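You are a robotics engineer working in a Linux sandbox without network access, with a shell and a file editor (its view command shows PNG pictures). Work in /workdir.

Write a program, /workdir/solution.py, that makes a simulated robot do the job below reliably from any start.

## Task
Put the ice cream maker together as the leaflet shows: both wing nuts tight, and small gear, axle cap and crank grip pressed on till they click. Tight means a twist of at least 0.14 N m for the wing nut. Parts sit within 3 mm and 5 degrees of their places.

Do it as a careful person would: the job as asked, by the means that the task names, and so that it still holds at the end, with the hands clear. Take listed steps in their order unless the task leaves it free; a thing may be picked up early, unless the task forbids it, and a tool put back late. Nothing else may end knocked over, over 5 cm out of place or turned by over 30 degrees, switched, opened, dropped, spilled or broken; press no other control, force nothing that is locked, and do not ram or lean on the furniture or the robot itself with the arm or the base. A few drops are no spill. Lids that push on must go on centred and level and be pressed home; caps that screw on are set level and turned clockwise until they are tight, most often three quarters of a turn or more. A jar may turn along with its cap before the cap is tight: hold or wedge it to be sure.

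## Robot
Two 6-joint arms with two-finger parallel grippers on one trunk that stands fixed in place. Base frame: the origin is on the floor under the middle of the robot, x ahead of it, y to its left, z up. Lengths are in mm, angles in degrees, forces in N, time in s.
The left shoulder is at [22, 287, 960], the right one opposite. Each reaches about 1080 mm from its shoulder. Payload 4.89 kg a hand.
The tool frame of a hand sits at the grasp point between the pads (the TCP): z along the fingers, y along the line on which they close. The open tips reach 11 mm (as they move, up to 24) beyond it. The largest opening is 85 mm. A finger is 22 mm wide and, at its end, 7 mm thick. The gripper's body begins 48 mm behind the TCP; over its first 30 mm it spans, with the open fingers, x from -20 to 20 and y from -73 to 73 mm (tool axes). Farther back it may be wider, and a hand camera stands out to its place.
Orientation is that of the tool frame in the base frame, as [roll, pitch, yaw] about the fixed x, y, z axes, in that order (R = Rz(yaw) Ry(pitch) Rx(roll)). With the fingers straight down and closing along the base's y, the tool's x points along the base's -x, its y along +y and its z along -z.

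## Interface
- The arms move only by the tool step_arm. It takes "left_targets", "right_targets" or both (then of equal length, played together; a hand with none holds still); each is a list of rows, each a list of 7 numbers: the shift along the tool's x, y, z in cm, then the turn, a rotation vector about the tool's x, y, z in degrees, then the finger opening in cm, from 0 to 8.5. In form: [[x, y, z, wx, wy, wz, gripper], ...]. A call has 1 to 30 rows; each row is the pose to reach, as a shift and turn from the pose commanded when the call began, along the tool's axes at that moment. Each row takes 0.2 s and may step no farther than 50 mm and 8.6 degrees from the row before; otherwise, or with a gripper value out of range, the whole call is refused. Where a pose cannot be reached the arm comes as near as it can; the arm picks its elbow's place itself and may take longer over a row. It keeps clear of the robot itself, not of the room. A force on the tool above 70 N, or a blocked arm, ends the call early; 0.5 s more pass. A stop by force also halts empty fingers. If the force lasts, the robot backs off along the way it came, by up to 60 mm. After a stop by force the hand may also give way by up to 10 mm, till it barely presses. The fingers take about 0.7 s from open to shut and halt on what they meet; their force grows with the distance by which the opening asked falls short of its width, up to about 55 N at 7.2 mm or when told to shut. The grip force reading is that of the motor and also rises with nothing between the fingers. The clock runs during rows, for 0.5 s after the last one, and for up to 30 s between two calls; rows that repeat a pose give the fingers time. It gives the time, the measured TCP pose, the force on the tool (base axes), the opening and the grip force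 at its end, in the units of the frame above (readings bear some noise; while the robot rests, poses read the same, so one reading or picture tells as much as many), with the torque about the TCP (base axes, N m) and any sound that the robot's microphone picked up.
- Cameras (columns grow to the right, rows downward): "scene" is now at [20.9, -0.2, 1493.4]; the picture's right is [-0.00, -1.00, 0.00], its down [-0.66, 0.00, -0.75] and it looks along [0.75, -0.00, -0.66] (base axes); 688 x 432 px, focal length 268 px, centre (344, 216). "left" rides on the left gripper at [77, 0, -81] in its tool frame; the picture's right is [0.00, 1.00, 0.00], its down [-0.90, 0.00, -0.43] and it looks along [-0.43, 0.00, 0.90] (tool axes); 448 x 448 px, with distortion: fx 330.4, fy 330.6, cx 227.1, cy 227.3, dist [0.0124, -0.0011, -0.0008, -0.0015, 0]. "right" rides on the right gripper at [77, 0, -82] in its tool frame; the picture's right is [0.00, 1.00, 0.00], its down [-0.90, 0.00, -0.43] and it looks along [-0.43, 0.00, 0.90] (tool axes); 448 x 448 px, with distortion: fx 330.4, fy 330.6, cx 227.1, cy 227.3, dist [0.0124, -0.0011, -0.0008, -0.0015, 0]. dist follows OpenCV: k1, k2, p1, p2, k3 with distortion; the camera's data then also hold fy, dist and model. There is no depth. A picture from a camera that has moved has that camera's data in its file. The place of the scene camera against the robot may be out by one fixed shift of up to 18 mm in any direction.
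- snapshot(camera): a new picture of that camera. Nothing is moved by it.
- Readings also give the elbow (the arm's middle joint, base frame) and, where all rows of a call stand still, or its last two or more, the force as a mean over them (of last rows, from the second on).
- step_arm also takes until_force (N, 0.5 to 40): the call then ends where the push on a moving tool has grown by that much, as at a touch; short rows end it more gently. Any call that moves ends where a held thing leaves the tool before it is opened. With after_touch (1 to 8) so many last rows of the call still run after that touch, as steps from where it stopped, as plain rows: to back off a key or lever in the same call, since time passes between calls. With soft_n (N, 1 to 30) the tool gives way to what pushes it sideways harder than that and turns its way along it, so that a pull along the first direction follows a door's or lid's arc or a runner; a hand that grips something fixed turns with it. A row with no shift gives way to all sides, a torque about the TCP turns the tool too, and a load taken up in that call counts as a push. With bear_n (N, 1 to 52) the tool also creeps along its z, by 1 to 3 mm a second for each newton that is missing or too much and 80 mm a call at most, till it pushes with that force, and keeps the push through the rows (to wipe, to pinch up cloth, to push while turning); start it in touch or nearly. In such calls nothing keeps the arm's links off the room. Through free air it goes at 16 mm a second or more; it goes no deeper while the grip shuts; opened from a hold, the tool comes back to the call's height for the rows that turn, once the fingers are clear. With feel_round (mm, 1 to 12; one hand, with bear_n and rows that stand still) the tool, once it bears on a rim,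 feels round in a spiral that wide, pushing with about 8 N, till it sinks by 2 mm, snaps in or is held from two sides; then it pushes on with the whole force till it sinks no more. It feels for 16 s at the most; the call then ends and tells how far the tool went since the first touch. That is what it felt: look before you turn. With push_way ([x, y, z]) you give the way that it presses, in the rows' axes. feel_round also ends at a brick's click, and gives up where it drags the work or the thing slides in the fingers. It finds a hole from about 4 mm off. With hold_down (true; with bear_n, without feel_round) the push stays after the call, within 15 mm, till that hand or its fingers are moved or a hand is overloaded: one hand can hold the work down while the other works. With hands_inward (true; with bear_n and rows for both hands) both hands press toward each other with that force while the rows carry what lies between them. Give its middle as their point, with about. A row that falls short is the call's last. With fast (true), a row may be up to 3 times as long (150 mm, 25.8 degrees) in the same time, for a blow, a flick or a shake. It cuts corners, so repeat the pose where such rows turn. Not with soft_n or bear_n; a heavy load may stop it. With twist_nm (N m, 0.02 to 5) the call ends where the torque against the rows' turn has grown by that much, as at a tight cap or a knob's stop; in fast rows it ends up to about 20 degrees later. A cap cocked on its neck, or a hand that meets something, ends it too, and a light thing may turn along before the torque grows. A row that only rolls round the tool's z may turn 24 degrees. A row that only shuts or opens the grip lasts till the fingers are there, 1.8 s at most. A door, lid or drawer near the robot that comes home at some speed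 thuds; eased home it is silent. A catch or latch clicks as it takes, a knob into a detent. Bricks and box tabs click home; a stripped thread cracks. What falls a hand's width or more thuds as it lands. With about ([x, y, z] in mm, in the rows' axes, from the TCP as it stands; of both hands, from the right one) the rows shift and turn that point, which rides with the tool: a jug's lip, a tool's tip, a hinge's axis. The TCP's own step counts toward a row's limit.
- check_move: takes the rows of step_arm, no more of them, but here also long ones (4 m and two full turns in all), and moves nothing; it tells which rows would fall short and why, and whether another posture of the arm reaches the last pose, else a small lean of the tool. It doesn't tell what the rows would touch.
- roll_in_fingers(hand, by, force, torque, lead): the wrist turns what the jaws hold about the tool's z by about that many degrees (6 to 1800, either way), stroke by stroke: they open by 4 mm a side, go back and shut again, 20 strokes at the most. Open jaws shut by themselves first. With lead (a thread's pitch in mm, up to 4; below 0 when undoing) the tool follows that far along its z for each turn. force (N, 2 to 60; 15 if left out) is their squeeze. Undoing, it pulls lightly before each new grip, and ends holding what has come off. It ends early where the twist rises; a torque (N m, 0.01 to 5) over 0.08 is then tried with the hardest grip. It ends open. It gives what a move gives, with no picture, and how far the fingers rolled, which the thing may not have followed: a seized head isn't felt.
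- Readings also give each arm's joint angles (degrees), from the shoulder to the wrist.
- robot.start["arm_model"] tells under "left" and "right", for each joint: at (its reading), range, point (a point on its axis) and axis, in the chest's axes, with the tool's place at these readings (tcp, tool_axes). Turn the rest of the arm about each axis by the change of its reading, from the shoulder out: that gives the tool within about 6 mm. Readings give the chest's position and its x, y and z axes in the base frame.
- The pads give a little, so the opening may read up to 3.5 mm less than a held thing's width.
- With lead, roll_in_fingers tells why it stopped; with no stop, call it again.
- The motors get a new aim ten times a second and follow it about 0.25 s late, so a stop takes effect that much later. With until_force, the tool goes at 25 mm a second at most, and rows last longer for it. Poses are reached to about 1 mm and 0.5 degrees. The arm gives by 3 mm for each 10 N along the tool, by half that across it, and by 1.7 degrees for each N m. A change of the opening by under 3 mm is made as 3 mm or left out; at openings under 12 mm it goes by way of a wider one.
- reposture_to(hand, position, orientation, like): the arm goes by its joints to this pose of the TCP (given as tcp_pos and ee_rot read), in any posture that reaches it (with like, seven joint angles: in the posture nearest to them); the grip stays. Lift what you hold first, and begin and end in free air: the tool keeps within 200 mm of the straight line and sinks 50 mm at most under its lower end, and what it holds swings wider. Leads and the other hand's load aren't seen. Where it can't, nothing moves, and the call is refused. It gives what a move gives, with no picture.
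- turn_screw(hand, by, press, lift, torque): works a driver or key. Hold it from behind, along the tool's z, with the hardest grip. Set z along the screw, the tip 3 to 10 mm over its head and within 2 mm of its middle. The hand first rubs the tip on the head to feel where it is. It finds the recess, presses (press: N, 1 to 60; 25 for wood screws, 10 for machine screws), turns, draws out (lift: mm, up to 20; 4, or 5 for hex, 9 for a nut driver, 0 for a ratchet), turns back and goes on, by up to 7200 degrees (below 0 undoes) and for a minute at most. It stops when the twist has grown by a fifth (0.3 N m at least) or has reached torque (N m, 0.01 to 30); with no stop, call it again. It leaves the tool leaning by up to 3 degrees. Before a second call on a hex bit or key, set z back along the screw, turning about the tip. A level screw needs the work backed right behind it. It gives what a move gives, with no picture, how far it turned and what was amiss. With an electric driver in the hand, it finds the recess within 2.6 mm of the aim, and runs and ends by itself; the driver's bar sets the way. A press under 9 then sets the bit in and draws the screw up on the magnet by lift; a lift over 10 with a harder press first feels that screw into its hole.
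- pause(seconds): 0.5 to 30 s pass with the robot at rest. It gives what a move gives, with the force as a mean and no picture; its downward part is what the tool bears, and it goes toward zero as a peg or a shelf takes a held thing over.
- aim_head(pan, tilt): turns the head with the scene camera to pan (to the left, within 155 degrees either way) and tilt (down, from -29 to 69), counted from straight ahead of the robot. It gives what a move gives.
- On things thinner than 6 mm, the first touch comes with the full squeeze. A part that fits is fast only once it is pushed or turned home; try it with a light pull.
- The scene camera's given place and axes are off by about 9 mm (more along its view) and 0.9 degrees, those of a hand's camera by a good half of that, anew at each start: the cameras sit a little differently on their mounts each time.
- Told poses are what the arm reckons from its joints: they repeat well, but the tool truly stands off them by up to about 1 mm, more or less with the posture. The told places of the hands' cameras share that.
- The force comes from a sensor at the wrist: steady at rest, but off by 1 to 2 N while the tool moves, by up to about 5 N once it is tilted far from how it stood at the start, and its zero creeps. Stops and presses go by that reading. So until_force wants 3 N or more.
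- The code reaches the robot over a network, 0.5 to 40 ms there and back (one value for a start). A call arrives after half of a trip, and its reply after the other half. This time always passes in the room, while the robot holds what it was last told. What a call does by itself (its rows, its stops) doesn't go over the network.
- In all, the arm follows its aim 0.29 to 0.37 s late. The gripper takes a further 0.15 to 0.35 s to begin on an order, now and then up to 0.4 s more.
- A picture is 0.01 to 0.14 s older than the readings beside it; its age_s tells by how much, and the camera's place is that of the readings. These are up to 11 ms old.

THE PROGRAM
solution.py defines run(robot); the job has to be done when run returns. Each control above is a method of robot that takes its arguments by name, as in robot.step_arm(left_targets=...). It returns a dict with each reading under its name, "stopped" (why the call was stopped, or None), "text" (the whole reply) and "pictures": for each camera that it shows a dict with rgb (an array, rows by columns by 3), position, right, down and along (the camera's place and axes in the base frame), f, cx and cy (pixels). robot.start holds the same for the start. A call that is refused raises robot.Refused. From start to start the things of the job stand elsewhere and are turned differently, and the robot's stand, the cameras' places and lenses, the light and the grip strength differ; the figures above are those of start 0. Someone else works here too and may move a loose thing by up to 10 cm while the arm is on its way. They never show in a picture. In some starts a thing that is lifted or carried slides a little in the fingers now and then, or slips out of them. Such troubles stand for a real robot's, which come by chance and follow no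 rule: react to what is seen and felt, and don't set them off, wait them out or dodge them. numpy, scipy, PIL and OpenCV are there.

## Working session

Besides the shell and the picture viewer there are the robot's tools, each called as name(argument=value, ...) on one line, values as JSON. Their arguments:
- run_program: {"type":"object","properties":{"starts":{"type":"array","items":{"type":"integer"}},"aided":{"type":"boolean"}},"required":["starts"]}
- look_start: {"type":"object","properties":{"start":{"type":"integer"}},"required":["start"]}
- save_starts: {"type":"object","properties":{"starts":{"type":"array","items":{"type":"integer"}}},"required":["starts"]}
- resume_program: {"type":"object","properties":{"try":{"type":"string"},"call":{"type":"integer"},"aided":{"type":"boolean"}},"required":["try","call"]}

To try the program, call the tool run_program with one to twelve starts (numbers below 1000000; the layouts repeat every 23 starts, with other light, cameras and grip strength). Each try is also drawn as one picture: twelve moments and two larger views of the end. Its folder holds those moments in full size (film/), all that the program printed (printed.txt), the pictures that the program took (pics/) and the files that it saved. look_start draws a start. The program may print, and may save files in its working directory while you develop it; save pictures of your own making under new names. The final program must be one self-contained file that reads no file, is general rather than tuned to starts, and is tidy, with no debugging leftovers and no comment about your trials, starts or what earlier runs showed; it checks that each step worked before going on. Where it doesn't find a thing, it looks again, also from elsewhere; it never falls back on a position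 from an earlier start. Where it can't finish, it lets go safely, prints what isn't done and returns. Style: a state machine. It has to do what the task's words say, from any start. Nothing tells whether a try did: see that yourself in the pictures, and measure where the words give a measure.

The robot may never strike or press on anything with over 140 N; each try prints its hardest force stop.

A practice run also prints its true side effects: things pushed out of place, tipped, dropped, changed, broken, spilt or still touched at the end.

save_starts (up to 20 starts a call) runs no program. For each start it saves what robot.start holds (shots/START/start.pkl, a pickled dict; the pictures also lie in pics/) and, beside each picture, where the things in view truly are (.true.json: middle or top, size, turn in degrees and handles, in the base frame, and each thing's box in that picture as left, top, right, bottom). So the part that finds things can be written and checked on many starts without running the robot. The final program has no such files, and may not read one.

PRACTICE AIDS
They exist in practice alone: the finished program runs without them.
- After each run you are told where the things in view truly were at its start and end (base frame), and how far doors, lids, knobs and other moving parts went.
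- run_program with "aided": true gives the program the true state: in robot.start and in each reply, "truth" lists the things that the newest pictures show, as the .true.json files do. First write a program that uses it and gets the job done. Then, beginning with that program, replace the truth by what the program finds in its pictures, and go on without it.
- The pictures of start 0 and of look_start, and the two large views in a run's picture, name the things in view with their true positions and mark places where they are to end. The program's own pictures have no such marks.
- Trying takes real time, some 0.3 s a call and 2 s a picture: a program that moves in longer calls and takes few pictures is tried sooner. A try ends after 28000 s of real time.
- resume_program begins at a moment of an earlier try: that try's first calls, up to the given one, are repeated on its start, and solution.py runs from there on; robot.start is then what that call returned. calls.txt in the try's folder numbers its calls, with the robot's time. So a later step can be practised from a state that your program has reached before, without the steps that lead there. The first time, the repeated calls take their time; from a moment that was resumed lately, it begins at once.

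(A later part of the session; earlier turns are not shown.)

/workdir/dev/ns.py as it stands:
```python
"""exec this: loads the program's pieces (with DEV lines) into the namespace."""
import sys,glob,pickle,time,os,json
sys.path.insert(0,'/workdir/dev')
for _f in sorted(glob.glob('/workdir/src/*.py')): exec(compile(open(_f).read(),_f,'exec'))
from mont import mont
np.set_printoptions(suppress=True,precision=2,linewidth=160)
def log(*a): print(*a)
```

```bash
cd /workdir && cat src/25_parts.py src/60_space.py src/70_planning.py
```

```text
# ---------------------------------------------------------------- the kinds of parts

# Colours as logarithms against the mat's: middle and spread of red - green, blue - green and green.
COLOURS = {
    'mat': ((0.0, 0.0, -0.1), (0.04, 0.04, 0.3)),
    'white': ((0.16, 0.11, 0.05), (0.04, 0.05, 0.28)),
    'dark': ((0.22, 0.04, -1.0), (0.07, 0.09, 0.4)),
    'wood': ((0.34, -0.1, 0.05), (0.05, 0.09, 0.13)),
    'tan': ((0.41, -0.26, -0.15), (0.04, 0.1, 0.17)),
    'yellow': ((0.28, -0.26, 0.08), (0.04, 0.13, 0.12)),
    'brass': ((0.33, -0.75, -0.35), (0.1, 0.28, 0.3)),
    'orange': ((0.9, -0.9, -1.1), (0.12, 0.4, 0.45)),
    'red': ((0.95, 0.08, -0.55), (0.3, 0.1, 0.5)),
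    'teal': ((-0.45, 0.16, -0.1), (0.2, 0.06, 0.3)),
}

# A kind shows its colours best at level above the ground, and looks the same after a turn by period
# about its axis (0: after any turn). Its rests are the ways in which it can lie, as turns from standing;
# after a fall, it may also lie in one of its tumbles. Its mark is a detail that counts extra in a fit.
Kind = namedtuple('Kind', 'name shape colours level period rests tumbles mark', defaults=((), None))
STANDING, UPSIDE_DOWN = np.eye(3), turn((1, 0, 0), 180)


def lying(tilt, roll=0):
    return turn((1, 0, 0), tilt) @ turn(UP, roll)


KINDS = {kind.name: kind for kind in [
    Kind('tub', TUB, ['orange'], 50, 180, [STANDING]),
    Kind('can', CAN, ['white', 'dark'], 78, 0, [STANDING], [lying(90)], CAN_MARK),
    Kind('dasher', DASHER, ['white'], 40, 180, [STANDING], [lying(90, 90)]),
    Kind('cover', COVER, ['white'], 7, 0, [STANDING]),
    Kind('bridge', BRIDGE, ['teal'], 14, 360, [STANDING], [turn((0, 1, 0), 42), turn((0, 1, 0), 200)], BRIDGE_MARK),
    Kind('wheel', WHEEL, ['red'], 8, 360, [STANDING], mark=WHEEL_MARK),
    Kind('gear', GEAR, ['yellow', 'brass'], 8, 36, [STANDING], [lying(90)]),
    Kind('bush', BUSH, ['yellow', 'brass'], 12, 0, [STANDING, UPSIDE_DOWN, lying(70), lying(90)]),
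    Kind('spacer', SPACER, ['dark'], 8, 0, [STANDING, lying(90)]),
    Kind('cap', CAP, ['white'], 11, 0, [STANDING, lying(90)], [UPSIDE_DOWN]),
    Kind('grip', GRIP, ['wood', 'tan'], 15, 0, [STANDING, lying(86)]),
    Kind('nut', NUT, ['yellow', 'brass'], 7, 180,
         [STANDING, lying(90), lying(90, 17), lying(90, -17), lying(121), lying(148)], [UPSIDE_DOWN]),
]}

# The leaflet's steps. A part's seat is where its foot ends up in the tub's frame; before it is fastened
# it stands proud of that. On the way down it passes gates: each is the part that it has to be centred
# on, and the height at which they meet. A press fit takes a force of up to press.
Step = namedtuple('Step', 'title name seat gates proud press', defaults=(0, 0))
STEPS = [
    Step('cream can', 'can', (0, 0, 12), [('tub', 20)]),
    Step('dasher', 'dasher', (0, 0, 15), [('can', 90), ('can', 20)]),
    Step('can cover', 'cover', (0, 0, 84), [('dasher', 136), ('can', 90)]),
    Step('gear bridge', 'bridge', (0, 0, 108), [('tub', 130)]),
    Step('left wing nut', 'nut', (0, STUD_Y, 117), [('bridge', 130)], 6),
    Step('right wing nut', 'nut', (0, -STUD_Y, 117), [('bridge', 130)], 6),
    Step('flanged bush', 'bush', (0, 0, 109.5), [('dasher', 136), ('bridge', 116.7)]),
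    Step('wheel spacer', 'spacer', (AXLE_X, 0, 117), [('bridge', 147)]),
    Step('small gear', 'gear', (0, 0, 126), [('bridge', 136)], 1, 62),
    Step('crank wheel', 'wheel', (AXLE_X, 0, 126), [('bridge', 147), ('gear', 136)]),
    Step('axle cap', 'cap', (AXLE_X, 0, 137), [('bridge', 147)], 1, 54),
    Step('crank grip', 'grip', (AXLE_X + PIN_X, 0, 136), [('wheel', 156)], 3, 32),
]
# ---------------------------------------------------------------- room for the hands

SPARE, READY, HOUSING = 11.0, 60.0, 64.0


def backed(tools, distance):
    """Tool poses drawn back along the fingers."""
    return tools @ frame((0, 0, -distance))


def finger_points(opening, length=33):
    tip = fingertip(opening)
    return np.array([(x, side * (opening / 2 + y), tip - back) for back in range(0, length, 8) for side in (-1, 1)
                     for x in np.linspace(-11, 11, 5) for y in np.linspace(0, 13 if back else 7, 3)])


def body_points(opening):
    """Points on the linkage, the body and the camera of a hand."""
    links = [(x, side * y, z) for z in range(-20, -81, -15) for side in (-1, 1) for x in (-20, 0, 20)
             for y in np.linspace(opening / 2 * (z > -48),
                                  np.interp(z, (-65, -20), (62 + 0.13 * opening, opening / 2 + 25)), 4)]
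    barrel = [(x, y, z) for z in range(-85, -250, -22) for x, y in circle(39, 12)]
    return np.vstack([links, barrel, lattice((30, 15, 15), 15) + (68, 0, -98)])


def clearance(relief, tools, points):
    """How high points that ride with the tool stay over a relief, for each of many tool poses."""
    gaps = [np.zeros(0)]
    for start in range(0, len(tools), 1000):
        some = tools[start:start + 1000]
        cloud = points @ some[:, :3, :3].transpose(0, 2, 1) + some[:, None, :3, 3]
        gaps.append((cloud[..., 2] - relief.under(cloud)).min(axis=1))
    return np.concatenate(gaps)


class Space:
    """The room that a relief leaves to the hands; the leaflet and all far from the board count as walls."""

    def __init__(self, relief, board, leaflet):
        cells = np.moveaxis(np.indices((*relief.heights.shape, 1))[..., 0], 0, -1)
        points = CELL * cells + (*relief.corner, 0)
        (x, y, _), (behind, aside, _) = (np.moveaxis(apply(inverse(pose), points), -1, 0) for pose in (board, leaflet))
        walls = np.max([2.5 * (x - 340), 50 * (abs(y) > 500), (1.8 * behind + 10) * (abs(aside) < 215)], axis=0)
        walls = np.minimum(walls, 280) - BOARD_HEIGHT
        self.board = board
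        self.relief = Relief(relief.corner, np.maximum(relief.heights, np.float32(board[2, 3] + walls)))
        self.tight, self.near, self.wide, self.roomy, self.far = map(self.relief.grown, (2, 6, 10, 22, 56))
        bare = (abs(self.relief.heights - board[2, 3]) < 1).astype(np.uint8)
        self.room = Relief(relief.corner, CELL * cv2.distanceTransform(bare, cv2.DIST_L2, 5))

    def wrist_gap(self, arm, tools):
        housings = np.nan_to_num(arm.solve(tools)[1])
        return (housings[..., 2] - self.far.under(housings)).min(axis=-1) - HOUSING

    def strain(self, arm, tools, lift):
        """The price for an arm of reaching tool poses from behind, and of rising from them."""
        poses = np.array([tools, backed(tools, READY), tools + (frame(UP * lift) - np.eye(4))])
        return np.where(self.wrist_gap(arm, tools) > 0, arm.strain(poses).max(axis=0), np.inf)

    def crowding(self, tools, width, sink):
        """The price of how near a hand comes to things about tool poses; fingers may touch down sink too early."""
        fingers, body = finger_points(width + SPARE), body_points(width + SPARE)
        gaps = clearance(self.tight, tools, np.vstack([fingers, finger_points(width, 1)]))
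        prices = 0.4 * np.clip(1 - gaps / 2, 0, 1) + 3 * np.maximum(1 - gaps, 0) / sink
        prices[gaps <= 1 - sink] = np.inf
        checks = [(self.wide, body, 0, 3, 12), (self.near, fingers, 0, -999, 1), (self.near, fingers, READY / 2, 1, 5),
                  (self.near, fingers, READY, 1, 5), (self.wide, body, READY, 4, 12)]
        for relief, points, back, least, ample in checks:
            alive = np.isfinite(prices)
            gaps = clearance(relief, backed(tools[alive], back), points)
            prices[alive] += np.where(gaps > least, 0.4 * np.clip(1 - gaps / ample, 0, 1), np.inf)
        return prices

    def passable(self, arm, tools, points):
        """Which tool poses leave enough room for free travel."""
        return (clearance(self.roomy, tools, points) > 14) & (self.wrist_gap(arm, tools) > 5)

    def shown(self, spots, eyes):
        """For each eye, the share of the spots that it can see."""
        rays = unit(eyes[:, None] - spots)[:, :, None] * np.arange(14, 220, 3)[:, None] + spots[:, None]
        return np.all(rays[..., 2] > self.relief.under(rays), axis=2).mean(axis=1)

    def free_spots(self, count, apart):
        """Spots on the mat with room around them, some way apart."""
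        spots = apply(self.board, lattice((150, 420, 0), 6))
        score, chosen = np.minimum(self.room.under(spots), 85) - abs(spots[:, 1]) / 30, []
        for _ in range(count):
            chosen.append(spots[np.argmax(score)])
            score[np.linalg.norm(spots - chosen[-1], axis=1) < apart] = -np.inf
        return chosen
# ---------------------------------------------------------------- planning grasps

DETOUR, HOVER = 3.0, 138.0

# Tool poses in a part's frame that meet the same width; only exact ones serve to build the part in.
Grasps = namedtuple('Grasps', 'poses prices width exact')
# One carrying of a part from a start: to a landing on the mat, or without one into the machine.
Hop = namedtuple('Hop', 'price arm start grasp width landing')


def pinches(spot, width, depths, most_lean=56, azimuths=(0,), asides=(-7, -4, 0, 4, 7), floor=-99, price=0, exact=True):
    """Grasps that have a spot of a part so deep behind the fingers' ends, and keep these over a floor."""
    poses, prices, tip = [], [], fingertip(width)
    for azimuth, lean in itertools.product(azimuths, range(-most_lean, most_lean + 1, 8)):
        axes = tool_axes(azimuth, lean)
        for depth, aside in itertools.product(depths, asides):
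            pose = frame(spot - axes @ (aside, 0, tip - depth), axes)
            if apply(pose, [(-11, 0, tip), (11, 0, tip)])[:, 2].min() > floor:
                poses.append(pose)
                prices.append(price + 3 / depth + (aside / 9) ** 2)
    return Grasps(np.array(poses), np.array(prices), width, exact)


def wing_pinches():
    """Grasps on the two edges of one wing of a lying nut."""
    across, _, along = turn((0, 1, 0), 25).T
    poses, prices = [], []
    for side, pitch, depth, flip in itertools.product((-1, 1), range(-8, 33, 8), (3, 4.5), (0, 180)):
        axes = np.c_[along, side * across, (0, side, 0)] @ turn((0, 1, 0), pitch)
        poses.append(frame(12.5 * along + 5.3 * across - axes @ (-11, 0, fingertip(9) - depth), axes @ turn(UP, flip)))
        prices.append(3 / depth + abs(pitch) / 20)
    return Grasps(np.array(poses), np.array(prices), 9.2, False)


def closings(points):
    """Where level jaws would hold points given in their axes: the tool's places, the widths and the prices."""
    x, y, z = points.T
    sideways, ahead = (a.reshape(-1, 1) for a in np.meshgrid(np.linspace(x.min() - 5, x.max() + 5, 13),
                                                             z.min() + np.linspace(3, min(np.ptp(z), 38), 8)))
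    inner, outer = ((abs(x - sideways) < 11 + margin) & (z < ahead + margin) for margin in (-1.5, 1.5))

    def ends(covered, values):
        return np.array([np.where(covered, sign * values, -99).max(axis=1) for sign in (1, -1)])

    both = ends(outer, y)
    widths = both.sum(axis=0)
    twist = np.max([widths - ends(outer, y + 0.06 * lever).sum(axis=0) for lever in (x, -x, z, -z)], axis=0) / 0.06
    good = ((both - ends(inner, y)).max(axis=0) < 0.7) & (widths > 5) & (widths < 80) & (twist < 0.22 * widths)
    places = np.c_[sideways, (both[0] - both[1]) / 2, ahead[:, 0] - fingertip(widths)][good]
    return places, widths[good], 3 + abs(places[:, 0]) / 15 + 5 * np.maximum(twist, 0)[good] / widths[good]


def improvised(space, arms, shape, pose):
    """Rough grasps that suit a part just as it lies."""
    skin = apply(pose, shape.skin(len(shape.skin()) // 6 + 600))
    middle, found = skin.mean(axis=0), []
    for azimuth, lean, skew in itertools.product(range(0, 180, 10), range(-48, 49, 12), (-12, 0, 12)):
        axes = tool_axes(azimuth, lean) @ turn((1, 0, 0), skew)
        for place, width, price in zip(*closings((skin - middle) @ axes)):
            found += [(frame(middle + axes @ place, axes * flip), price, 2 * np.ceil(width / 2))
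                      for flip in ((1, 1, 1), (-1, -1, 1))]
    for width in sorted({width for _, _, width in found}):
        tools, prices = map(np.array, zip(*[(tool, price) for tool, price, met in found if met == width]))
        totals = prices + tool_prices(space, arms, tools, width, 'take').min(axis=0)
        best = np.argsort(totals)[:min(25, np.isfinite(totals).sum())]
        if len(best):
            yield Grasps(inverse(pose) @ tools[best], prices[best], width, False)


ROUND = range(0, 360, 15)
GRASPS = {
    'can': [pinches((0, 40.5, 78), 4.5, (12, 16), 32, asides=(0,), floor=0),
            pinches((0, 40.5, 78), 4.5, (10,), asides=(0,), price=3, exact=False)],
    # The jaws close along the dasher's blade, so that a slip in them goes the way in which the can has room.
    'dasher': [pinches((0, 0, 110), 9.6, (7,), 48, (-15, 0, 15), (0,)),
               pinches((0, 0, 106), 9.6, (2, 3, 4), 72, price=2)],
    'cover': [pinches((0, 0, 17.5), 23.6, (2, 3, 4.5), floor=12)],
    'bridge': [pinches((AXLE_X, 0, 27), 9.4, (8,), 48, ROUND, (0,), 10.5),
               *[pinches((0, y, 4.5), 28, (3, 5), 24, (-90, 90), price=0.5) for y in (-40, 40)],
               pinches((60, 0, 4.35), 26.5, (8,), 176, asides=(0,), price=3, exact=False)],
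    'nut': [pinches((0, 0, 5), 14, (2, 3, 4), 32), wing_pinches(),
            pinches((0, 0, 14), 2.7, (2.5, 4), 16, floor=9.2, price=1),
            pinches((0, 0, 12.2), 33, (2, 3), 176, (90,), (-5, 0, 5), price=4, exact=False)],
    'bush': [pinches((0, 0, 12.5), 24, (2, 3, 4.5, 7), 176)],
    'spacer': [pinches((0, 0, 5), 24, (2, 3, 4), 120)],
    'gear': [pinches((0, 0, 5.5), 34.3, (2, 3, 4)), pinches((0, 0, 5), 34.3, (4,), 176, price=2, exact=False),
             pinches((0, 0, 5), 35.5, (4,), 64, (90,), price=3, exact=False)],
    'wheel': [pinches((PIN_X, 0, 23), 7.8, (5, 8), 48, ROUND, (0,), 11.5)],
    'cap': [pinches((0, 0, 7.5), 18.2, (2, 3, 4.5, 6), 176)],
    'grip': [pinches((0, 0, 27), 22.6, (5, 8), 176)],
}

# Grasps on the left end of the bridge from outside, the lower the better.
BRIDGE_END = pinches((0, STUD_Y, 3), 53.4, (6,), 64, (-90,), (0,))
BRIDGE_END = BRIDGE_END._replace(prices=-5 * BRIDGE_END.poses[:, 2, 2] + 9 * (BRIDGE_END.poses[:, 1, 2] > 0))

# How a part may be let go on the mat, and how it then rests.
SET_DOWNS = {
    **{name: [(STANDING, STANDING)] for name in GRASPS},
    **{name: [(STANDING, STANDING), (KINDS[name].rests[-1],) * 2] for name in ('bush', 'cap', 'grip')},
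    'dasher': [(lying(90, 90), lying(90, 90))],
    'bridge': [(STANDING, STANDING), (turn((0, 1, 0), -42), STANDING)],
    'gear': [(STANDING, STANDING), (lying(62, 90), STANDING)],
    'nut': [(STANDING, STANDING), (lying(24), STANDING), (lying(88), lying(90))],
}


def alike(pose, period):
    """The poses that differ from a pose by a turn about its axis; a round part's first has its x level."""
    start = 0 if period else heading(pose[2, :2]) + 90
    return np.array([pose @ frame(rotation=turn(UP, start + angle)) for angle in range(0, 360, period or 15)])


def posture_price(tools, building):
    """Upright hands with level jaws are best; for building in, the camera should look straight down."""
    lean, skew = np.degrees(np.arccos(np.clip(-tools[:, 2, 2], -1, 1))), tools[:, 2, 1]
    sight = unit(tools[:, :3, :3] @ (-77, 0, 105))[:, 2]
    return np.where(lean < 72, (lean / 60) ** 2 + 6 * skew ** 2 + building * 1.5 * (1 - sight ** 2), np.inf)


def tool_prices(space, arms, tools, width, purpose, lift=READY):
    """For each arm the prices of tool poses that are to take a part, to leave it or to build it in."""
    prices = np.tile(posture_price(tools, purpose == 'build'), (len(arms), 1))
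    alive = np.isfinite(prices[0])
    prices[:, alive] += [space.strain(arm, tools[alive], lift) for arm in arms]
    alive = np.isfinite(prices).any(axis=0)
    prices[:, alive] += space.crowding(tools[alive], width, 9 if purpose == 'leave' else 1.5)
    return prices


def grasp_prices(space, arms, families, poses, purpose, lift=READY):
    """For each arm, each of a part's alike poses and each grasp, the price of holding the part so."""
    tables = []
    for family in families:
        tools = (poses[:, None] @ family.poses).reshape(-1, 4, 4)
        prices = tool_prices(space, arms, tools, family.width, purpose, lift).reshape(len(arms), len(poses), -1)
        tables.append(prices + family.prices / 2 + (np.inf if purpose == 'build' and not family.exact else 0))
    return np.concatenate(tables, axis=2)


def landings(space, kind, rotation, anyhow=False):
    """The ways to set a part down on the mat, each as its pose when let go and its pose at rest.

    Unless it stands as unsteadily as the dasher, it may also be left the way up that it was taken.
    """
    ways = [(let_go, rest) for let_go, rest in SET_DOWNS[kind.name]
            if abs(let_go - rotation)[2, 2] < abs(rest - rotation)[2, 2] + 0.05]
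    rest = min(kind.rests, key=lambda rest: angle_between(rest[2], rotation[2]))
    unlisted = min(abs(let_go[2, 2] - rotation[2, 2]) for let_go, _ in ways) > 0.2
    if unlisted and (anyhow or kind.name != 'dasher') and rest[2] @ rotation[2] > 0.1:
        level = turn(UP, -heading(rotation[:, 0])) @ rotation
        ways = [*ways, (level, swing(level @ rest[2], UP) @ level)]
    count, apart, step = (24, 45, 15) if kind.name == 'bridge' else (5, 110, 30)
    for spot, (let_go, rest) in itertools.product(space.free_spots(count, apart), ways):
        for yawed in headings(kind, let_go, step):
            way = [resting(kind.shape, turn_, spot, space.board[2, 3]) for turn_ in (yawed, yawed @ let_go.T @ rest)]
            if space.room.under(apply(way[0], kind.shape.skin(150))).min() > 8:
                yield way


def cheapest_hop(space, arms, thing, families, ways, goals, lift):
    """The first hop of the cheapest chain of hops over the given landings into the machine."""
    def prices(pose, purpose):
        return grasp_prices(space, arms, families, alike(pose, thing.kind.period), purpose)

    starts, take = alike(thing.pose, thing.kind.period), prices(thing.pose, 'take')
    poses = np.concatenate([family.poses for family in families])
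    for failed in thing.failed_grasps:
        take += 2 * (abs((starts[:, None] @ poses - failed) / (0.2, 0.2, 0.2, 6)).max(axis=(2, 3)) < 1)
    ends = grasp_prices(space, arms, families, goals, 'build', lift).min(axis=1)[None]
    if ways:
        leave, retake = (np.array([prices(way[k], purpose).min(axis=1) for way in ways])
                         for k, purpose in enumerate(('leave', 'take')))
        for _ in range(3):
            onward = (retake + ends.min(axis=0)).min(axis=(1, 2), keepdims=True)
            ends = np.concatenate([ends[:1], leave + DETOUR + onward])
    totals = take.min(axis=1) + ends
    end, arm, grasp = np.unravel_index(np.argmin(totals), totals.shape)
    start = starts[np.argmin(take[arm, :, grasp])]
    width = [family.width for family in families for _ in family.prices][grasp]
    return Hop(totals.min(), arms[arm], start, poses[grasp], width, ways[end - 1] if end else None)


def plan_hop(space, arms, thing, goals, lift):
    """How to carry a loose part next: straight in if that is easy, else by way of the mat."""
    families = GRASPS[thing.kind.name]
    hop = cheapest_hop(space, arms, thing, families, [], goals, lift)
    if hop.price > DETOUR + 2.5:
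        ways = list(landings(space, thing.kind, thing.pose[:3, :3]))
        hop = cheapest_hop(space, arms, thing, families, ways, goals, lift)
        if hop.price > 5 * DETOUR:
            rough = improvised(space, arms, thing.shape, alike(thing.pose, thing.kind.period)[0])
            hop = cheapest_hop(space, arms, thing, [*families, *rough], ways, goals, lift)
    return hop
```

```bash
cd /workdir && cat src/40_finding.py
```

```text
# ---------------------------------------------------------------- finding things

BOARD_TOP, CELL = 759.0, 2.0
SURE, FOUND = 0.66, 0.5  # merits of a fit, from its edges and colours
SEEN, GLIMPSED = 0.28, 0.2  # agreements of its edges alone
FAINT = ('can', 'dasher')  # bare steel shows few edges
PLAY = {'dasher': (1, 4), 'nut': (1, 10), 'gear': (0.05, 5), 'wheel': (0.3, 2), 'grip': (1, 1)}  # lean, spin


class Relief:
    """The heights of the table and of what stands on it, on a grid about the board."""

    def __init__(self, corner, heights):
        self.corner, self.heights = corner, heights

    def cells(self, points):
        cells = np.rint((np.asarray(points)[..., :2] - self.corner) / CELL).astype(int)
        return tuple(np.clip(cells[..., k], 0, self.heights.shape[k] - 1) for k in (0, 1))

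    def under(self, points):
        return self.heights[self.cells(points)]

    def with_points(self, *clouds):
        heights = self.heights.copy()
        for points in clouds:
            np.maximum.at(heights, self.cells(points), points[:, 2].astype(np.float32))
        return Relief(self.corner, heights)

    def grown(self, margin):
        disc = cv2.getStructuringElement(cv2.MORPH_ELLIPSE, (2 * round(margin / CELL) + 1,) * 2)
        return Relief(self.corner, cv2.dilate(self.heights, disc))


def bare_ground(board):
    """The relief of the table with the board and its holders; it begins at the table's near edge."""
    table = np.full((int(590 / CELL), int(1400 / CELL)), board[2, 3] - BOARD_HEIGHT, np.float32)
    return Relief(board[:2, 3] - (190, 700), table).with_points(apply(board, lattice((149, 419, 0), 1)),
                                                                apply(board, HOLDERS.skin()))


def spot_board(view):
    """Roughly where the board's middle lies in a head picture, and how much of the mat shows there."""
    x, y = np.meshgrid(np.arange(400, 1250, 10.0), np.arange(-800, 800, 10.0), indexing='ij')
    ground = np.stack([x, y, np.full(x.shape, BOARD_TOP)], -1)
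    colours = np.maximum(view.sample(view.project(ground)[0]), 0) + 10
    red, green, blue = np.moveaxis(np.log(colours / (view.rgb.mean((0, 1)) + 10)), -1, 0)
    mat = ((green - red > 0.05) & (green - blue < 0.2)).astype(np.float32)
    inner, outer = (cv2.boxFilter(mat, -1, size, normalize=False) for size in ((83, 29), (91, 37)))
    best = np.unravel_index(np.argmax(2 * inner - outer), mat.shape)
    return ground[best], inner[best] / (83 * 29)


def sort_colours(view, board):
    """For each known colour, how likely each pixel has it; the mat in the picture sets the balance."""
    logs = np.log(view.smooth + 8)
    pixels = view.project(apply(board, lattice((130, 400, 0), 10)))[0]
    samples = look_up(logs, pixels[None])[0, view.inside(pixels)]
    green = samples[:, 1] - samples[:, 0] - abs(samples[:, 1] - samples[:, 2] - 0.15) / 2
    if len(samples) > 30:
        samples = samples[(green > np.percentile(green, 80) - 0.1) & (green < np.percentile(green, 80) + 0.05)]
        logs = logs - np.median(samples, axis=0)
    else:
        logs = logs - np.median(logs, axis=(0, 1)) + COLOURS['wood'][0] @ np.array([[1, 0, 0], [0, 0, 1], [1, 1, 1]])
    tones = (logs @ np.array([[1, 0, 0], [-1, -1, 1], [0, 1, 0]])).astype(np.float32)
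    odds = {name: (1 + np.sum(((tones - np.float32(middle)) / np.float32(spread)) ** 2, axis=-1) / 5) ** -4
            / np.float32(np.prod(spread)) for name, (middle, spread) in COLOURS.items()}
    total = sum(odds.values()) + 0.2
    return {name: (255 * chance / total).astype(np.uint8) for name, chance in odds.items()}


def likeness(view, kind):
    return sum(view.colours[name].astype(np.float32) for name in kind.colours) / 255


def in_sight(view, points):
    seen = view.inside(view.project(points)[0])
    seen[seen] = ~view.hidden(points[seen], view.blockers)
    return seen


def cover(kind, pose, views, shifts):
    """How much of a part would show its colours after each of many small shifts."""
    points = apply(pose, kind.shape.middle + 0.88 * (kind.shape.skin(36) - kind.shape.middle))
    total, seen = np.zeros(len(shifts)), 10
    for view in views:
        shown = points[in_sight(view, points)]
        if len(shown):
            pixels = view.project(shown[:, None] + shifts)[0]
            total = total + sum(look_up(view.colours[name], pixels).sum(axis=0) for name in kind.colours) / 255
            seen += len(shown)
    return total / seen


def hints(kind, views, ground, relief, centre, reach, count):
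    """The spots about a centre that look most like a kind of part."""
    x, y = np.meshgrid(*(middle + np.arange(-r, r, CELL) for middle, r in zip(centre, reach)), indexing='ij')
    grid = np.stack([x, y, 0 * x], -1)
    grid[..., 2] = cv2.blur(ground.under(grid), (5, 5)) + kind.level
    colour, corners, seen = np.zeros((3, *x.shape), np.float32)
    for view in views:
        pixels, coarse = view.project(grid)[0], grid[::4, ::4]
        sight = in_sight(view, coarse.reshape(-1, 3)).reshape(coarse.shape[:2]).repeat(4, 0).repeat(4, 1)
        sight = sight[:len(x), :len(x[0])] * view.inside(pixels)
        xx, xy, yy = np.moveaxis(cv2.GaussianBlur(view.lines, (0, 0), 6), -1, 0)
        corners += sight * look_up(np.minimum(xx + yy - np.hypot(xx - yy, 2 * xy), 0.2), pixels)
        colour += sight * look_up(likeness(view, kind), pixels)
        seen += sight
    free = (cv2.dilate(relief.under(grid) - ground.under(grid), np.ones((5, 5))) < 1) & (x > ground.corner[0] + 4)
    colour, corners, size = colour / (seen + 0.3), corners / (seen + 0.3), kind.shape.radius / CELL
    inner, outer = (cv2.GaussianBlur(colour, (0, 0), share * size) for share in (0.45, 1.2))
    score = (inner - 0.7 * outer) * cv2.GaussianBlur(corners * free, (0, 0), 0.45 * size) * free
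    spots, least = [], 0.15 * score.max()
    while len(spots) < count and score.max() > least:
        spots.append(grid[np.unravel_index(np.argmax(score), score.shape)])
        score[np.linalg.norm(grid - spots[-1], axis=-1) < 1.1 * kind.shape.radius] = 0
    return spots


def headings(kind, rest, step):
    """A rest of a kind of part under all headings that look different."""
    period = kind.period if abs(rest[2, 2]) > 0.99 else 360
    return [turn(UP, yaw) @ rest for yaw in np.linspace(0, period, max(round(period / step), 1), endpoint=False)]


def resting(shape, rotation, spot, level):
    """The pose of a turned shape with its middle over a spot and its lowest point on a level."""
    middle = rotation @ shape.skin(200).mean(axis=0)
    return frame((spot[0] - middle[0], spot[1] - middle[1], level - (shape.vertices @ rotation[2]).min()), rotation)


def turned_over(shape, pose):
    return pose @ frame(2 * shape.middle, UPSIDE_DOWN)


def facing_views(views, spot, radius):
    """The four nearest views that show a thing of some radius at a spot."""
    shown = [view for view in views if in_sight(view, spot + lattice((1, 1, 0), 1) * max(8, radius / 3)).mean() > 0.4]
    return sorted(shown, key=lambda view: np.linalg.norm(view.eye - spot))[:4]


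def merit(kind, pose, views):
    marked = agreement(kind.mark, pose, views) if kind.mark else 0
    return agreement(kind.shape, pose, views) + 0.4 * (cover(kind, pose, views, np.zeros((1, 3)))[0] + marked)


def even_level(shape, pose, ground):
    """The height of the ground under a part if that is even enough for it to lie flat, else None."""
    skin = apply(pose, shape.skin(300))
    middle = skin.mean(axis=0)
    level = ground.under(middle + 1.1 * (skin - middle)).max()
    foot = skin[skin[:, 2] < skin[:, 2].min() + 3]
    support = middle + 0.4 * (foot - middle) if np.linalg.norm(foot.mean(axis=0)[:2] - middle[:2]) < 3 else skin
    return level if ground.under(support).min() > level - 1 else None


def topples(shape, pose, ground):
    """Whether a part lacks the support to stay in a pose."""
    points = apply(pose, np.vstack([shape.skin(300), shape.vertices]))
    feet = points[points[:, 2] < ground.grown(4).under(points) + 4] - points[:300].mean(axis=0)
    return (feet[:, :2] @ circle(1, 72).T).min(axis=0, initial=99).max() > 8


def settle_on(kind, pose, views, ground):
    """Fits a loose part's pose to the edges, and gives its merit; on even ground it keeps to its rest."""
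    shape = kind.shape
    level, reaches = even_level(shape, pose, ground), (8, 6, 4, 3, 2, 2) if shape.radius > 60 else (5, 4, 3, 2, 2)
    if level is None:
        pose = fit(shape, pose, views, (6, 6, 4, *[500 / shape.radius] * 3), reaches[:2] + reaches)
    else:
        turns = (0.2, 0.2, 10) if abs(pose[2, 2]) > 0.99 else (10, 1, 10)
        pose = shifted(pose, UP * (level - apply(pose, shape.vertices)[:, 2].min()))
        pose = fit(shape, pose, views, (6, 6, 0.2, *turns), reaches, axes=turn(UP, heading(pose[:3, 2])))
    return merit(kind, pose, views) - 0.2 * topples(shape, pose, ground), pose


def match(kind, spot, views, ground):
    """The merit and the pose of the best fit of a kind of part near a spot."""
    shape = kind.shape
    around = lattice((shape.radius, shape.radius, 0), CELL) * 0.8
    heights = ground.under(spot + around)
    low = max(heights.min(), spot[2] - kind.level - 14)
    rise = np.clip(heights.max() - low, 0, 17)
    slope = np.linalg.lstsq(around, np.clip(heights - low, 0, rise), rcond=None)[0]
    leans = [np.eye(3)] + [swing(UP, UP - 1.3 * slope)] * bool(np.linalg.norm(slope) > 0.05)
    reach = np.clip(0.4 * shape.radius, 6, 30)
    lifts = {*np.linspace(0, rise, int(rise / 3) + 1), min(heights.max() - low, 45)}
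    shifts = np.vstack([lattice((reach, reach, 0), max(reach / 9, 1.2)) + UP * lift for lift in lifts])
    guesses = []
    for rest, lean in itertools.product(kind.rests, leans):
        tries = []
        for rotation in headings(kind, rest, np.clip(240 / shape.radius, 4, 15)):
            pose = resting(shape, lean @ rotation, spot, low)
            scores = slide(shape, pose, views, shifts) + 0.5 * cover(kind, pose, views, shifts)
            tries.append((scores.max(), shifted(pose, shifts[np.argmax(scores)])))
        guesses += [pose for _, pose in sorted(tries, key=first, reverse=True)[:2 + 4 // len(kind.rests)]]
    best = max((settle_on(kind, pose, views, ground) for pose in guesses), key=first)
    if kind.period == 360:
        twins = [best[1] @ frame(rotation=turn(UP, angle)) for angle in (64, 116, 180, 244, 296)]
        best = max([best, *(settle_on(kind, pose, views, ground) for pose in twins)], key=first)
    if best[0] < 0.45 or even_level(shape, best[1], ground) is not None:
        return best
    for size in (220, 150):
        jolts = [turned(best[1], turn((*axis, spin), size / shape.radius), apply(best[1], shape.middle))
                 for axis, spin in zip(circle(1, 8), (0.4, -0.4) * 4)]
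        best = max([best, *(settle_on(kind, pose, views, ground) for pose in jolts)], key=first)
    return best


def mouth_signs(pose, views):
    """Over 0 if a lying can points as a pose says: its mouth looks dark and uneven, its bottom smooth."""
    disc, signs = np.vstack([circle(radius, 12) for radius in (8, 18, 28)]), 0
    for view, way in itertools.product(views, (1, -1)):
        points = apply(pose, np.c_[disc, np.full(len(disc), CAN.middle[2] * (1 + way))])
        facing, seen = way * pose[:3, 2] @ unit(view.eye - points.mean(axis=0)), in_sight(view, points)
        if facing > 0.1 and seen.mean() > 0.4:
            pixels = view.project(points[seen])[0][None]
            unevenness = np.log(view.sample(pixels).mean(axis=-1).clip(0) + 8).std()
            signs += way * facing * (look_up(view.colours['dark'], pixels).mean() / 255 + unevenness - 0.55)
    return signs


def find_slab(shape, views, pose, most_turn):
    """A large, flat thing's pose from a rough one: its long edges give x and the heading, then its ends give y."""
    for reach, angles in (((110, 0, 0), np.arange(-most_turn, most_turn + 0.1, 0.5)), ((4, 120, 0), [0])):
        shifts = lattice(reach, 1.5)
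        slid = [(slide(shape, start, views, shifts, 120), start) for start in spun(pose, UP, angles, pose[:3, 3])]
        scores, start = max(slid, key=lambda pair: pair[0].max())
        pose = shifted(start, shifts[np.argmax(scores)])
    return fit(shape, pose, views, (5, 5, 0.3, 0.02, 0.02, 2), count=300)


class Thing:
    """A part: its pose if known, its pose in the tool's frame while held, and its step once built in.

    It is fast once it has clicked or borne its twist, and done once it has been looked at after that.
    """

    def __init__(self, kind):
        self.kind, self.shape, self.skin = kind, kind.shape, kind.shape.skin()
        self.pose, self.held, self.last_seen, self.failed_grasps = None, None, None, []
        self.step, self.fast, self.done, self.fallen = None, False, False, False

    def lose(self, spot):
        """Notes that the part has got away at a spot; from now on it may lie anyhow and on anything."""
        self.kind = self.kind._replace(rests=[*self.kind.rests, *self.kind.tumbles], tumbles=[])
        self.pose, self.held, self.step, self.fallen = None, None, None, True
        self.last_seen = spot if self.last_seen is None else self.last_seen

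    @property
    def middle(self):
        return apply(self.pose, self.shape.middle)


class Scene:
    """What is known of the table: the board, the things on it and the leaflet that stands behind."""

    def __init__(self, board):
        self.board, self.ground, self.leaflet = board, bare_ground(board), shifted(board, (215, 0, -BOARD_HEIGHT))
        self.things = [Thing(kind) for kind in [*KINDS.values(), KINDS['nut']]]
        self.tub, self.doubts = self.things[0], []

    def others(self, *but):
        return [thing for thing in self.things if thing.pose is not None and thing not in but]

    def missing(self):
        return [thing for thing in self.things if thing.pose is None and thing.held is None]

    def doubt(self, thing):
        """Counts a part as lost, and whatever is found in its place as suspect."""
        self.doubts.append(thing.middle)
        thing.lose(thing.middle)

    def relief(self, *but):
        return self.ground.with_points(*[apply(thing.pose, thing.skin) for thing in self.others(*but)])

    def prepare(self, views, *but):
        """Sorts the views' colours and tells them what may hide the given things."""
        for view in views:
            view.colours = view.colours or sort_colours(view, self.board)
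            view.blockers = [*view.hand, (HOLDERS, self.board), (LEAFLET, self.leaflet),
                             *[(thing.shape, thing.pose) for thing in self.others(*but)]]

    def grounds(self, thing):
        """What a loose part may be lying on."""
        return [self.ground, self.relief(thing)] if thing.fallen else [self.ground]

    def matches(self, thing, views, centre, reach):
        """The merits and poses of the fits that show both the edges and the colours of a kind of part."""
        kind, taken = thing.kind, self.relief().with_points(apply(self.leaflet, LEAFLET.skin(40000)))
        for ground in self.grounds(thing):
            spots = hints(kind, views, ground, taken, centre, reach, 5 if kind.shape.radius < 30 else 2)
            if kind.name == 'dasher':
                spots.append(apply(self.board, DASHER_STAND) + UP * kind.level)
            for spot in spots:
                if facing := facing_views(views, spot, kind.shape.radius):
                    score, pose = match(kind, spot, facing, ground)
                    edges = agreement(kind.shape, pose, facing)
                    if thing.fallen: log('  offer', kind.name, score, edges, spot.round(), show(pose)); note('offer', facing, [(kind.shape, pose)])  #DEV
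                    suspect = any(np.linalg.norm(lead - apply(pose, kind.shape.middle)) < 25 for lead in self.doubts)
                    if SEEN * thing.fallen < edges < score - 0.06:
                        yield score - suspect * (SURE - FOUND), pose, kind.name

    def search(self, views, centre, reach, least):
        """Looks for the missing things, large ones first; the best fits over a least merit have the first choice."""
        for large in (True, False, False):
            self.prepare(views)
            missing = [thing for thing in self.missing() if (thing.shape.radius > 30) == large]
            samples = {thing.kind.name: thing for thing in sorted(missing, key=lambda thing: thing.fallen)}
            offers = [offer for thing in samples.values() for offer in self.matches(thing, views, centre, reach)]
            for score, pose, name in sorted(offers, key=first, reverse=True):
                middle, hollow = apply(pose, KINDS[name].shape.middle), ('tub', 'can') * samples[name].fallen
                taken = any(np.linalg.norm(t.middle - middle) < 16 for t in self.others() if t.kind.name not in hollow)
                takers = [thing for thing in missing if thing.kind.name == name and thing.pose is None]
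                if takers and not taken and score > least:
                    takers[0].pose = pose
                    log('found', name, round(score, 2), describe(takers[0]))  #DEV

    def built(self, name):
        """The tub, or the part of a name that is in the machine; None if it is not."""
        return next((t for t in self.things if t.kind.name == name and (t.step or t is self.tub)), None)

    def refit_board(self, views):
        """Brings the poses of the board and the leaflet up to date; the loose things on the board go along."""
        old, self.board = self.board, find_slab(BOARD, views, self.board, 10)
        leaflet = find_slab(LEAFLET, views, self.board @ frame((265, 0, -BOARD_HEIGHT)), 20)
        self.ground = bare_ground(self.board)
        self.leaflet = max(self.leaflet, leaflet, key=lambda pose: agreement(LEAFLET, pose, views))
        log('board', show(self.board), 'leaflet', show(leaflet), agreement(LEAFLET, leaflet, views))  #DEV
        for thing in self.others(self.tub):
            if not thing.step:
                thing.pose = self.board @ inverse(old) @ thing.pose

    def move_machine(self, pose):
        """Notes a new pose of the tub; all that is built in goes along."""
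        old, self.tub.pose = self.tub.pose, upright(pose)
        for thing in self.things:
            if thing.step:
                thing.pose = self.tub.pose @ inverse(old) @ thing.pose

    def refit_machine(self, views):
        """Brings the machine's pose up to date if the views show enough of it; tells whether it is there."""
        old, bridge = self.tub.pose, self.built('bridge')
        shape = FRAME if bridge else TUB
        self.prepare(views, self.tub, bridge)
        if sum(len(view.outline(shape, old, 400)[0]) for view in views) < 50:
            return True
        start = frame((*old[:2, 3], self.board[2, 3]), old[:3, :3])
        for shifts, most in ((lattice((12, 12, 0), 1), 15), (lattice((110, 110, 0), 3), 45)):
            score, pose = track(shape, start, views, (2, 2, 0.25, 0.02, 0.02, 2), shifts,
                                spun(start, UP, set(range(-most, most + 1, 5)) - {0}, start[:3, 3]))
            log('machine', round(score, 2), show(pose)); note('machine', views, [(shape, pose)])  #DEV
            if score > SEEN:
                break
        if score > GLIMPSED:
            self.move_machine(pose)
        return score > GLIMPSED

    def refit_held(self, thing, view):
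        """Refits a part in the hand, where it may have slid, sunk or swung about the jaws' axis.

        Only the long dasher shows all that well. Of the others one picture hardly tells the distance, so a slip is
        taken to be upright; one along the line of sight shows in their size, of which the round grip tells too little.
        """
        self.prepare([view])
        shape, old, jaws, pinch = thing.shape, view.tool @ thing.held, view.tool[:3, 1], apply(view.tool, (0, 0, 18))
        across = unit(np.cross(jaws, apply(old, shape.middle) - view.eye))
        away, pivot, play = np.cross(across, jaws), apply(inverse(old), pinch), (0.5, 0.3, 0.02, 0.4, 0.6, 0.6)
        shifts, how = np.outer(range(-9, 10), across), dict(axes=np.c_[across, jaws, away], pivot=pivot)
        if thing.kind.name == 'dasher':
            swings = [spun(shifted(old, UP * -depth), jaws, range(-8, 9), pinch) for depth in range(0, 16, 3)]
            score, pose = track(shape, old, [view], play, shifts, sum(swings, []), **how)
        else:
            swings = spun(old, jaws, (-24, -16, -8, 8, 16, 24), pinch)
            score, pose = track(shape, old, [view], play, shifts, swings, (0.17, 0.3), **how)
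            slip, level = apply(pose, pivot) - pinch, away * (1, 1, 0)
            share = np.clip(abs(slip @ across) - 2, 0, 1) * (thing.kind.name != 'can')
            rated = [(score, 0, shifted(pose, -share * away * (level @ slip) / (level @ level + 0.05)))]
            overlap = (apply(old, shape.vertices)[:, 2].max() - pinch[2] + 5) * (thing.kind.name != 'grip')
            for depth in np.arange(6, min(overlap, 16), 3):
                sunk = fit(shape, shifted(old, UP * -depth), [view], play, count=240, **how)
                rated.append((agreement(shape, sunk, [view]), 0.12 + depth / 200, sunk))
            score, pose = best_rated(rated)
        log('held', score, 'moved', apply(pose, pivot) - pinch, rotvec(pose[:3, :3] @ old[:3, :3].T) @ view.tool[:3, :3], show(pose)); note('held', [view], [(thing.shape, pose)]); truth(thing)  #DEV
        if score > GLIMPSED:
            thing.held = inverse(view.tool) @ pose
        view.hand.append((shape, pose))
        return score

    def refit_part(self, thing, views):
        """Corrects the pose of a part of the machine that has some play; the bridge has none against the tub."""
        self.prepare(views, thing)
        lean, spin = PLAY.get(thing.kind.name, (0.05, 0.5))
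        pose = fit(thing.shape, thing.pose, views, (0.5, 0.5, 0.1, lean, lean, spin), count=300)
        score = agreement(thing.shape, pose, views)
        log('  base', thing.kind.name, score, show(inverse(self.tub.pose) @ pose)); note('base', views, [(thing.shape, pose)])  #DEV
        if score > SEEN and thing.kind.name == 'bridge':
            self.move_machine(pose @ inverse(BRIDGE_SEAT))
        elif score > SEEN:
            thing.pose = pose
```

```bash
cd /workdir && ls dev; cat dev/t_nut0.py; cat dev/picks.py; ls runs | tail -30
```

```text
98_stress.py
ba.py
base0.py
build.py
c.sh
clean.py
collect.py
data.py
drops.py
dry.py
ed.py
ends.py
exp.py
g1.py
g2.py
g3.py
geo.py
head.py
keep
lg.sh
lib0.py
lint.py
m.png
m1.png
m2.png
mock.py
mont.py
notes.py
ns.py
picks.py
pics.py
replay.py
resurvey.py
screws.py
show.py
slides.py
stats.py
t_board.py
t_dash.py
t_dash2.py
t_dgrasp.py
t_drop.py
t_find.py
t_grip.py
t_head.py
t_leaf.py
t_nut.py
t_nut0.py
t_plan.py
t_slide.py
t_surveys.py
t_why.py
tl.sh
truth.py
x0.py
x1.py
x2.py
x3.py
x4.py
exec(open('/workdir/dev/ns.py').read()); exec(open('/workdir/dev/data.py').read())
class R: start=pickle.load(open('/workdir/shots/0/start.pkl','rb'))
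L=Link(R); arms=[Arm(L,h) for h in('left','right')]
for i in map(int,sys.argv[1:]):
    board,poses=pickle.load(open(RUNS[i]+'/scene.pkl','rb')); scene=Scene(board)
    for t,p in zip(scene.things,poses): t.pose=p
    if scene.tub.pose[0,0]<0: scene.tub.pose=scene.tub.pose@frame(rotation=turn(UP,180))
    for st in STEPS[:4]:
        th=[t for t in scene.things if t.kind.name==st.name][0]; th.pose=scene.tub.pose@frame(st.seat); th.step=st
    for th,st in zip([t for t in scene.things if t.kind.name=='nut'],STEPS[4:6]):
        goals=alike(scene.tub.pose@frame(st.seat)@frame(UP*6),0); sp=Space(scene.relief(th),scene.board,scene.leaflet)
        hop=plan_hop(sp,arms,th,goals,30); tool=hop.start@hop.grasp
        print(i,describe(th),'price %.1f'%hop.price,hop.arm.name,'w',hop.width,'lean %.0f'%tilt_of(tool@frame(rotation=UPSIDE_DOWN)),'jaws in nut',hop.grasp[:3,1].round(2),'z',hop.grasp[:3,2].round(2),flush=True)
"""picks.py NAME GLOB...: outcome of each grasp of a part in logged runs"""
import sys,glob,re,os
from collections import defaultdict
name=sys.argv[1]; T=defaultdict(list)
for g in sys.argv[2:]:
  for run in sorted(glob.glob('/workdir/runs/'+g)):
    if not os.path.exists(run+'/log.txt'): continue
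    L=open(run+'/log.txt').read().splitlines()
    for i,l in enumerate(L):
        if l.startswith('plan ') and name in L[i-1] and i+1<len(L) and L[i+1].startswith('== pick'):
            m=re.match(r'plan \[([^]]*)\] tilt (\S+) yaw (\S+) roll (\S+) (\S+) (\w+) w (\S+) lean (\S+) to (.*)',l)
            if not m: continue
            j=i+2
            while j<len(L) and not L[j].startswith('=='): j+=1
            tr=[x for x in L[i:j] if x.startswith('!!')]; ws=[float(x) for x in re.findall(r' w([\d.]+)',' '.join(x for x in L[i+1:j] if x.startswith('    .')))]
            k=j+1
            while k<len(L) and not L[k].startswith('=='): k+=1
            tr2=[x for x in L[j:k] if x.startswith('!!')]
            res='pick:'+tr[0][20:50] if tr else 'carry:'+tr2[0][20:50] if tr2 else 'ok'
            p=[float(x) for x in m.group(1).split()]
            T[(m.group(7),int(round(float(m.group(2))/15)*15))].append((res,run[-12:],i,p,m.group(4),m.group(8),ws[-2:],m.group(5)))
for k in sorted(T):
    v=T[k]; bad=[x for x in v if x[0]!='ok']; print(k,len(v),'bad',len(bad))
    if os.environ.get('V'):
        for x in (v if k[0] in os.environ["V"].split() else []): print('     ',*x)
050_start309
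051_start303
051_start305
052_start298
052_start299
052_start300
052_start301
052_start302
052_start303
052_start304
052_start305
052_start306
052_start307
052_start308
052_start311
053_start312
053_start313
053_start314
053_start315
053_start316
053_start317
053_start318
053_start319
053_start320
053_start321
053_start322
053_start323
054_start315
055_start315
056_start315
```

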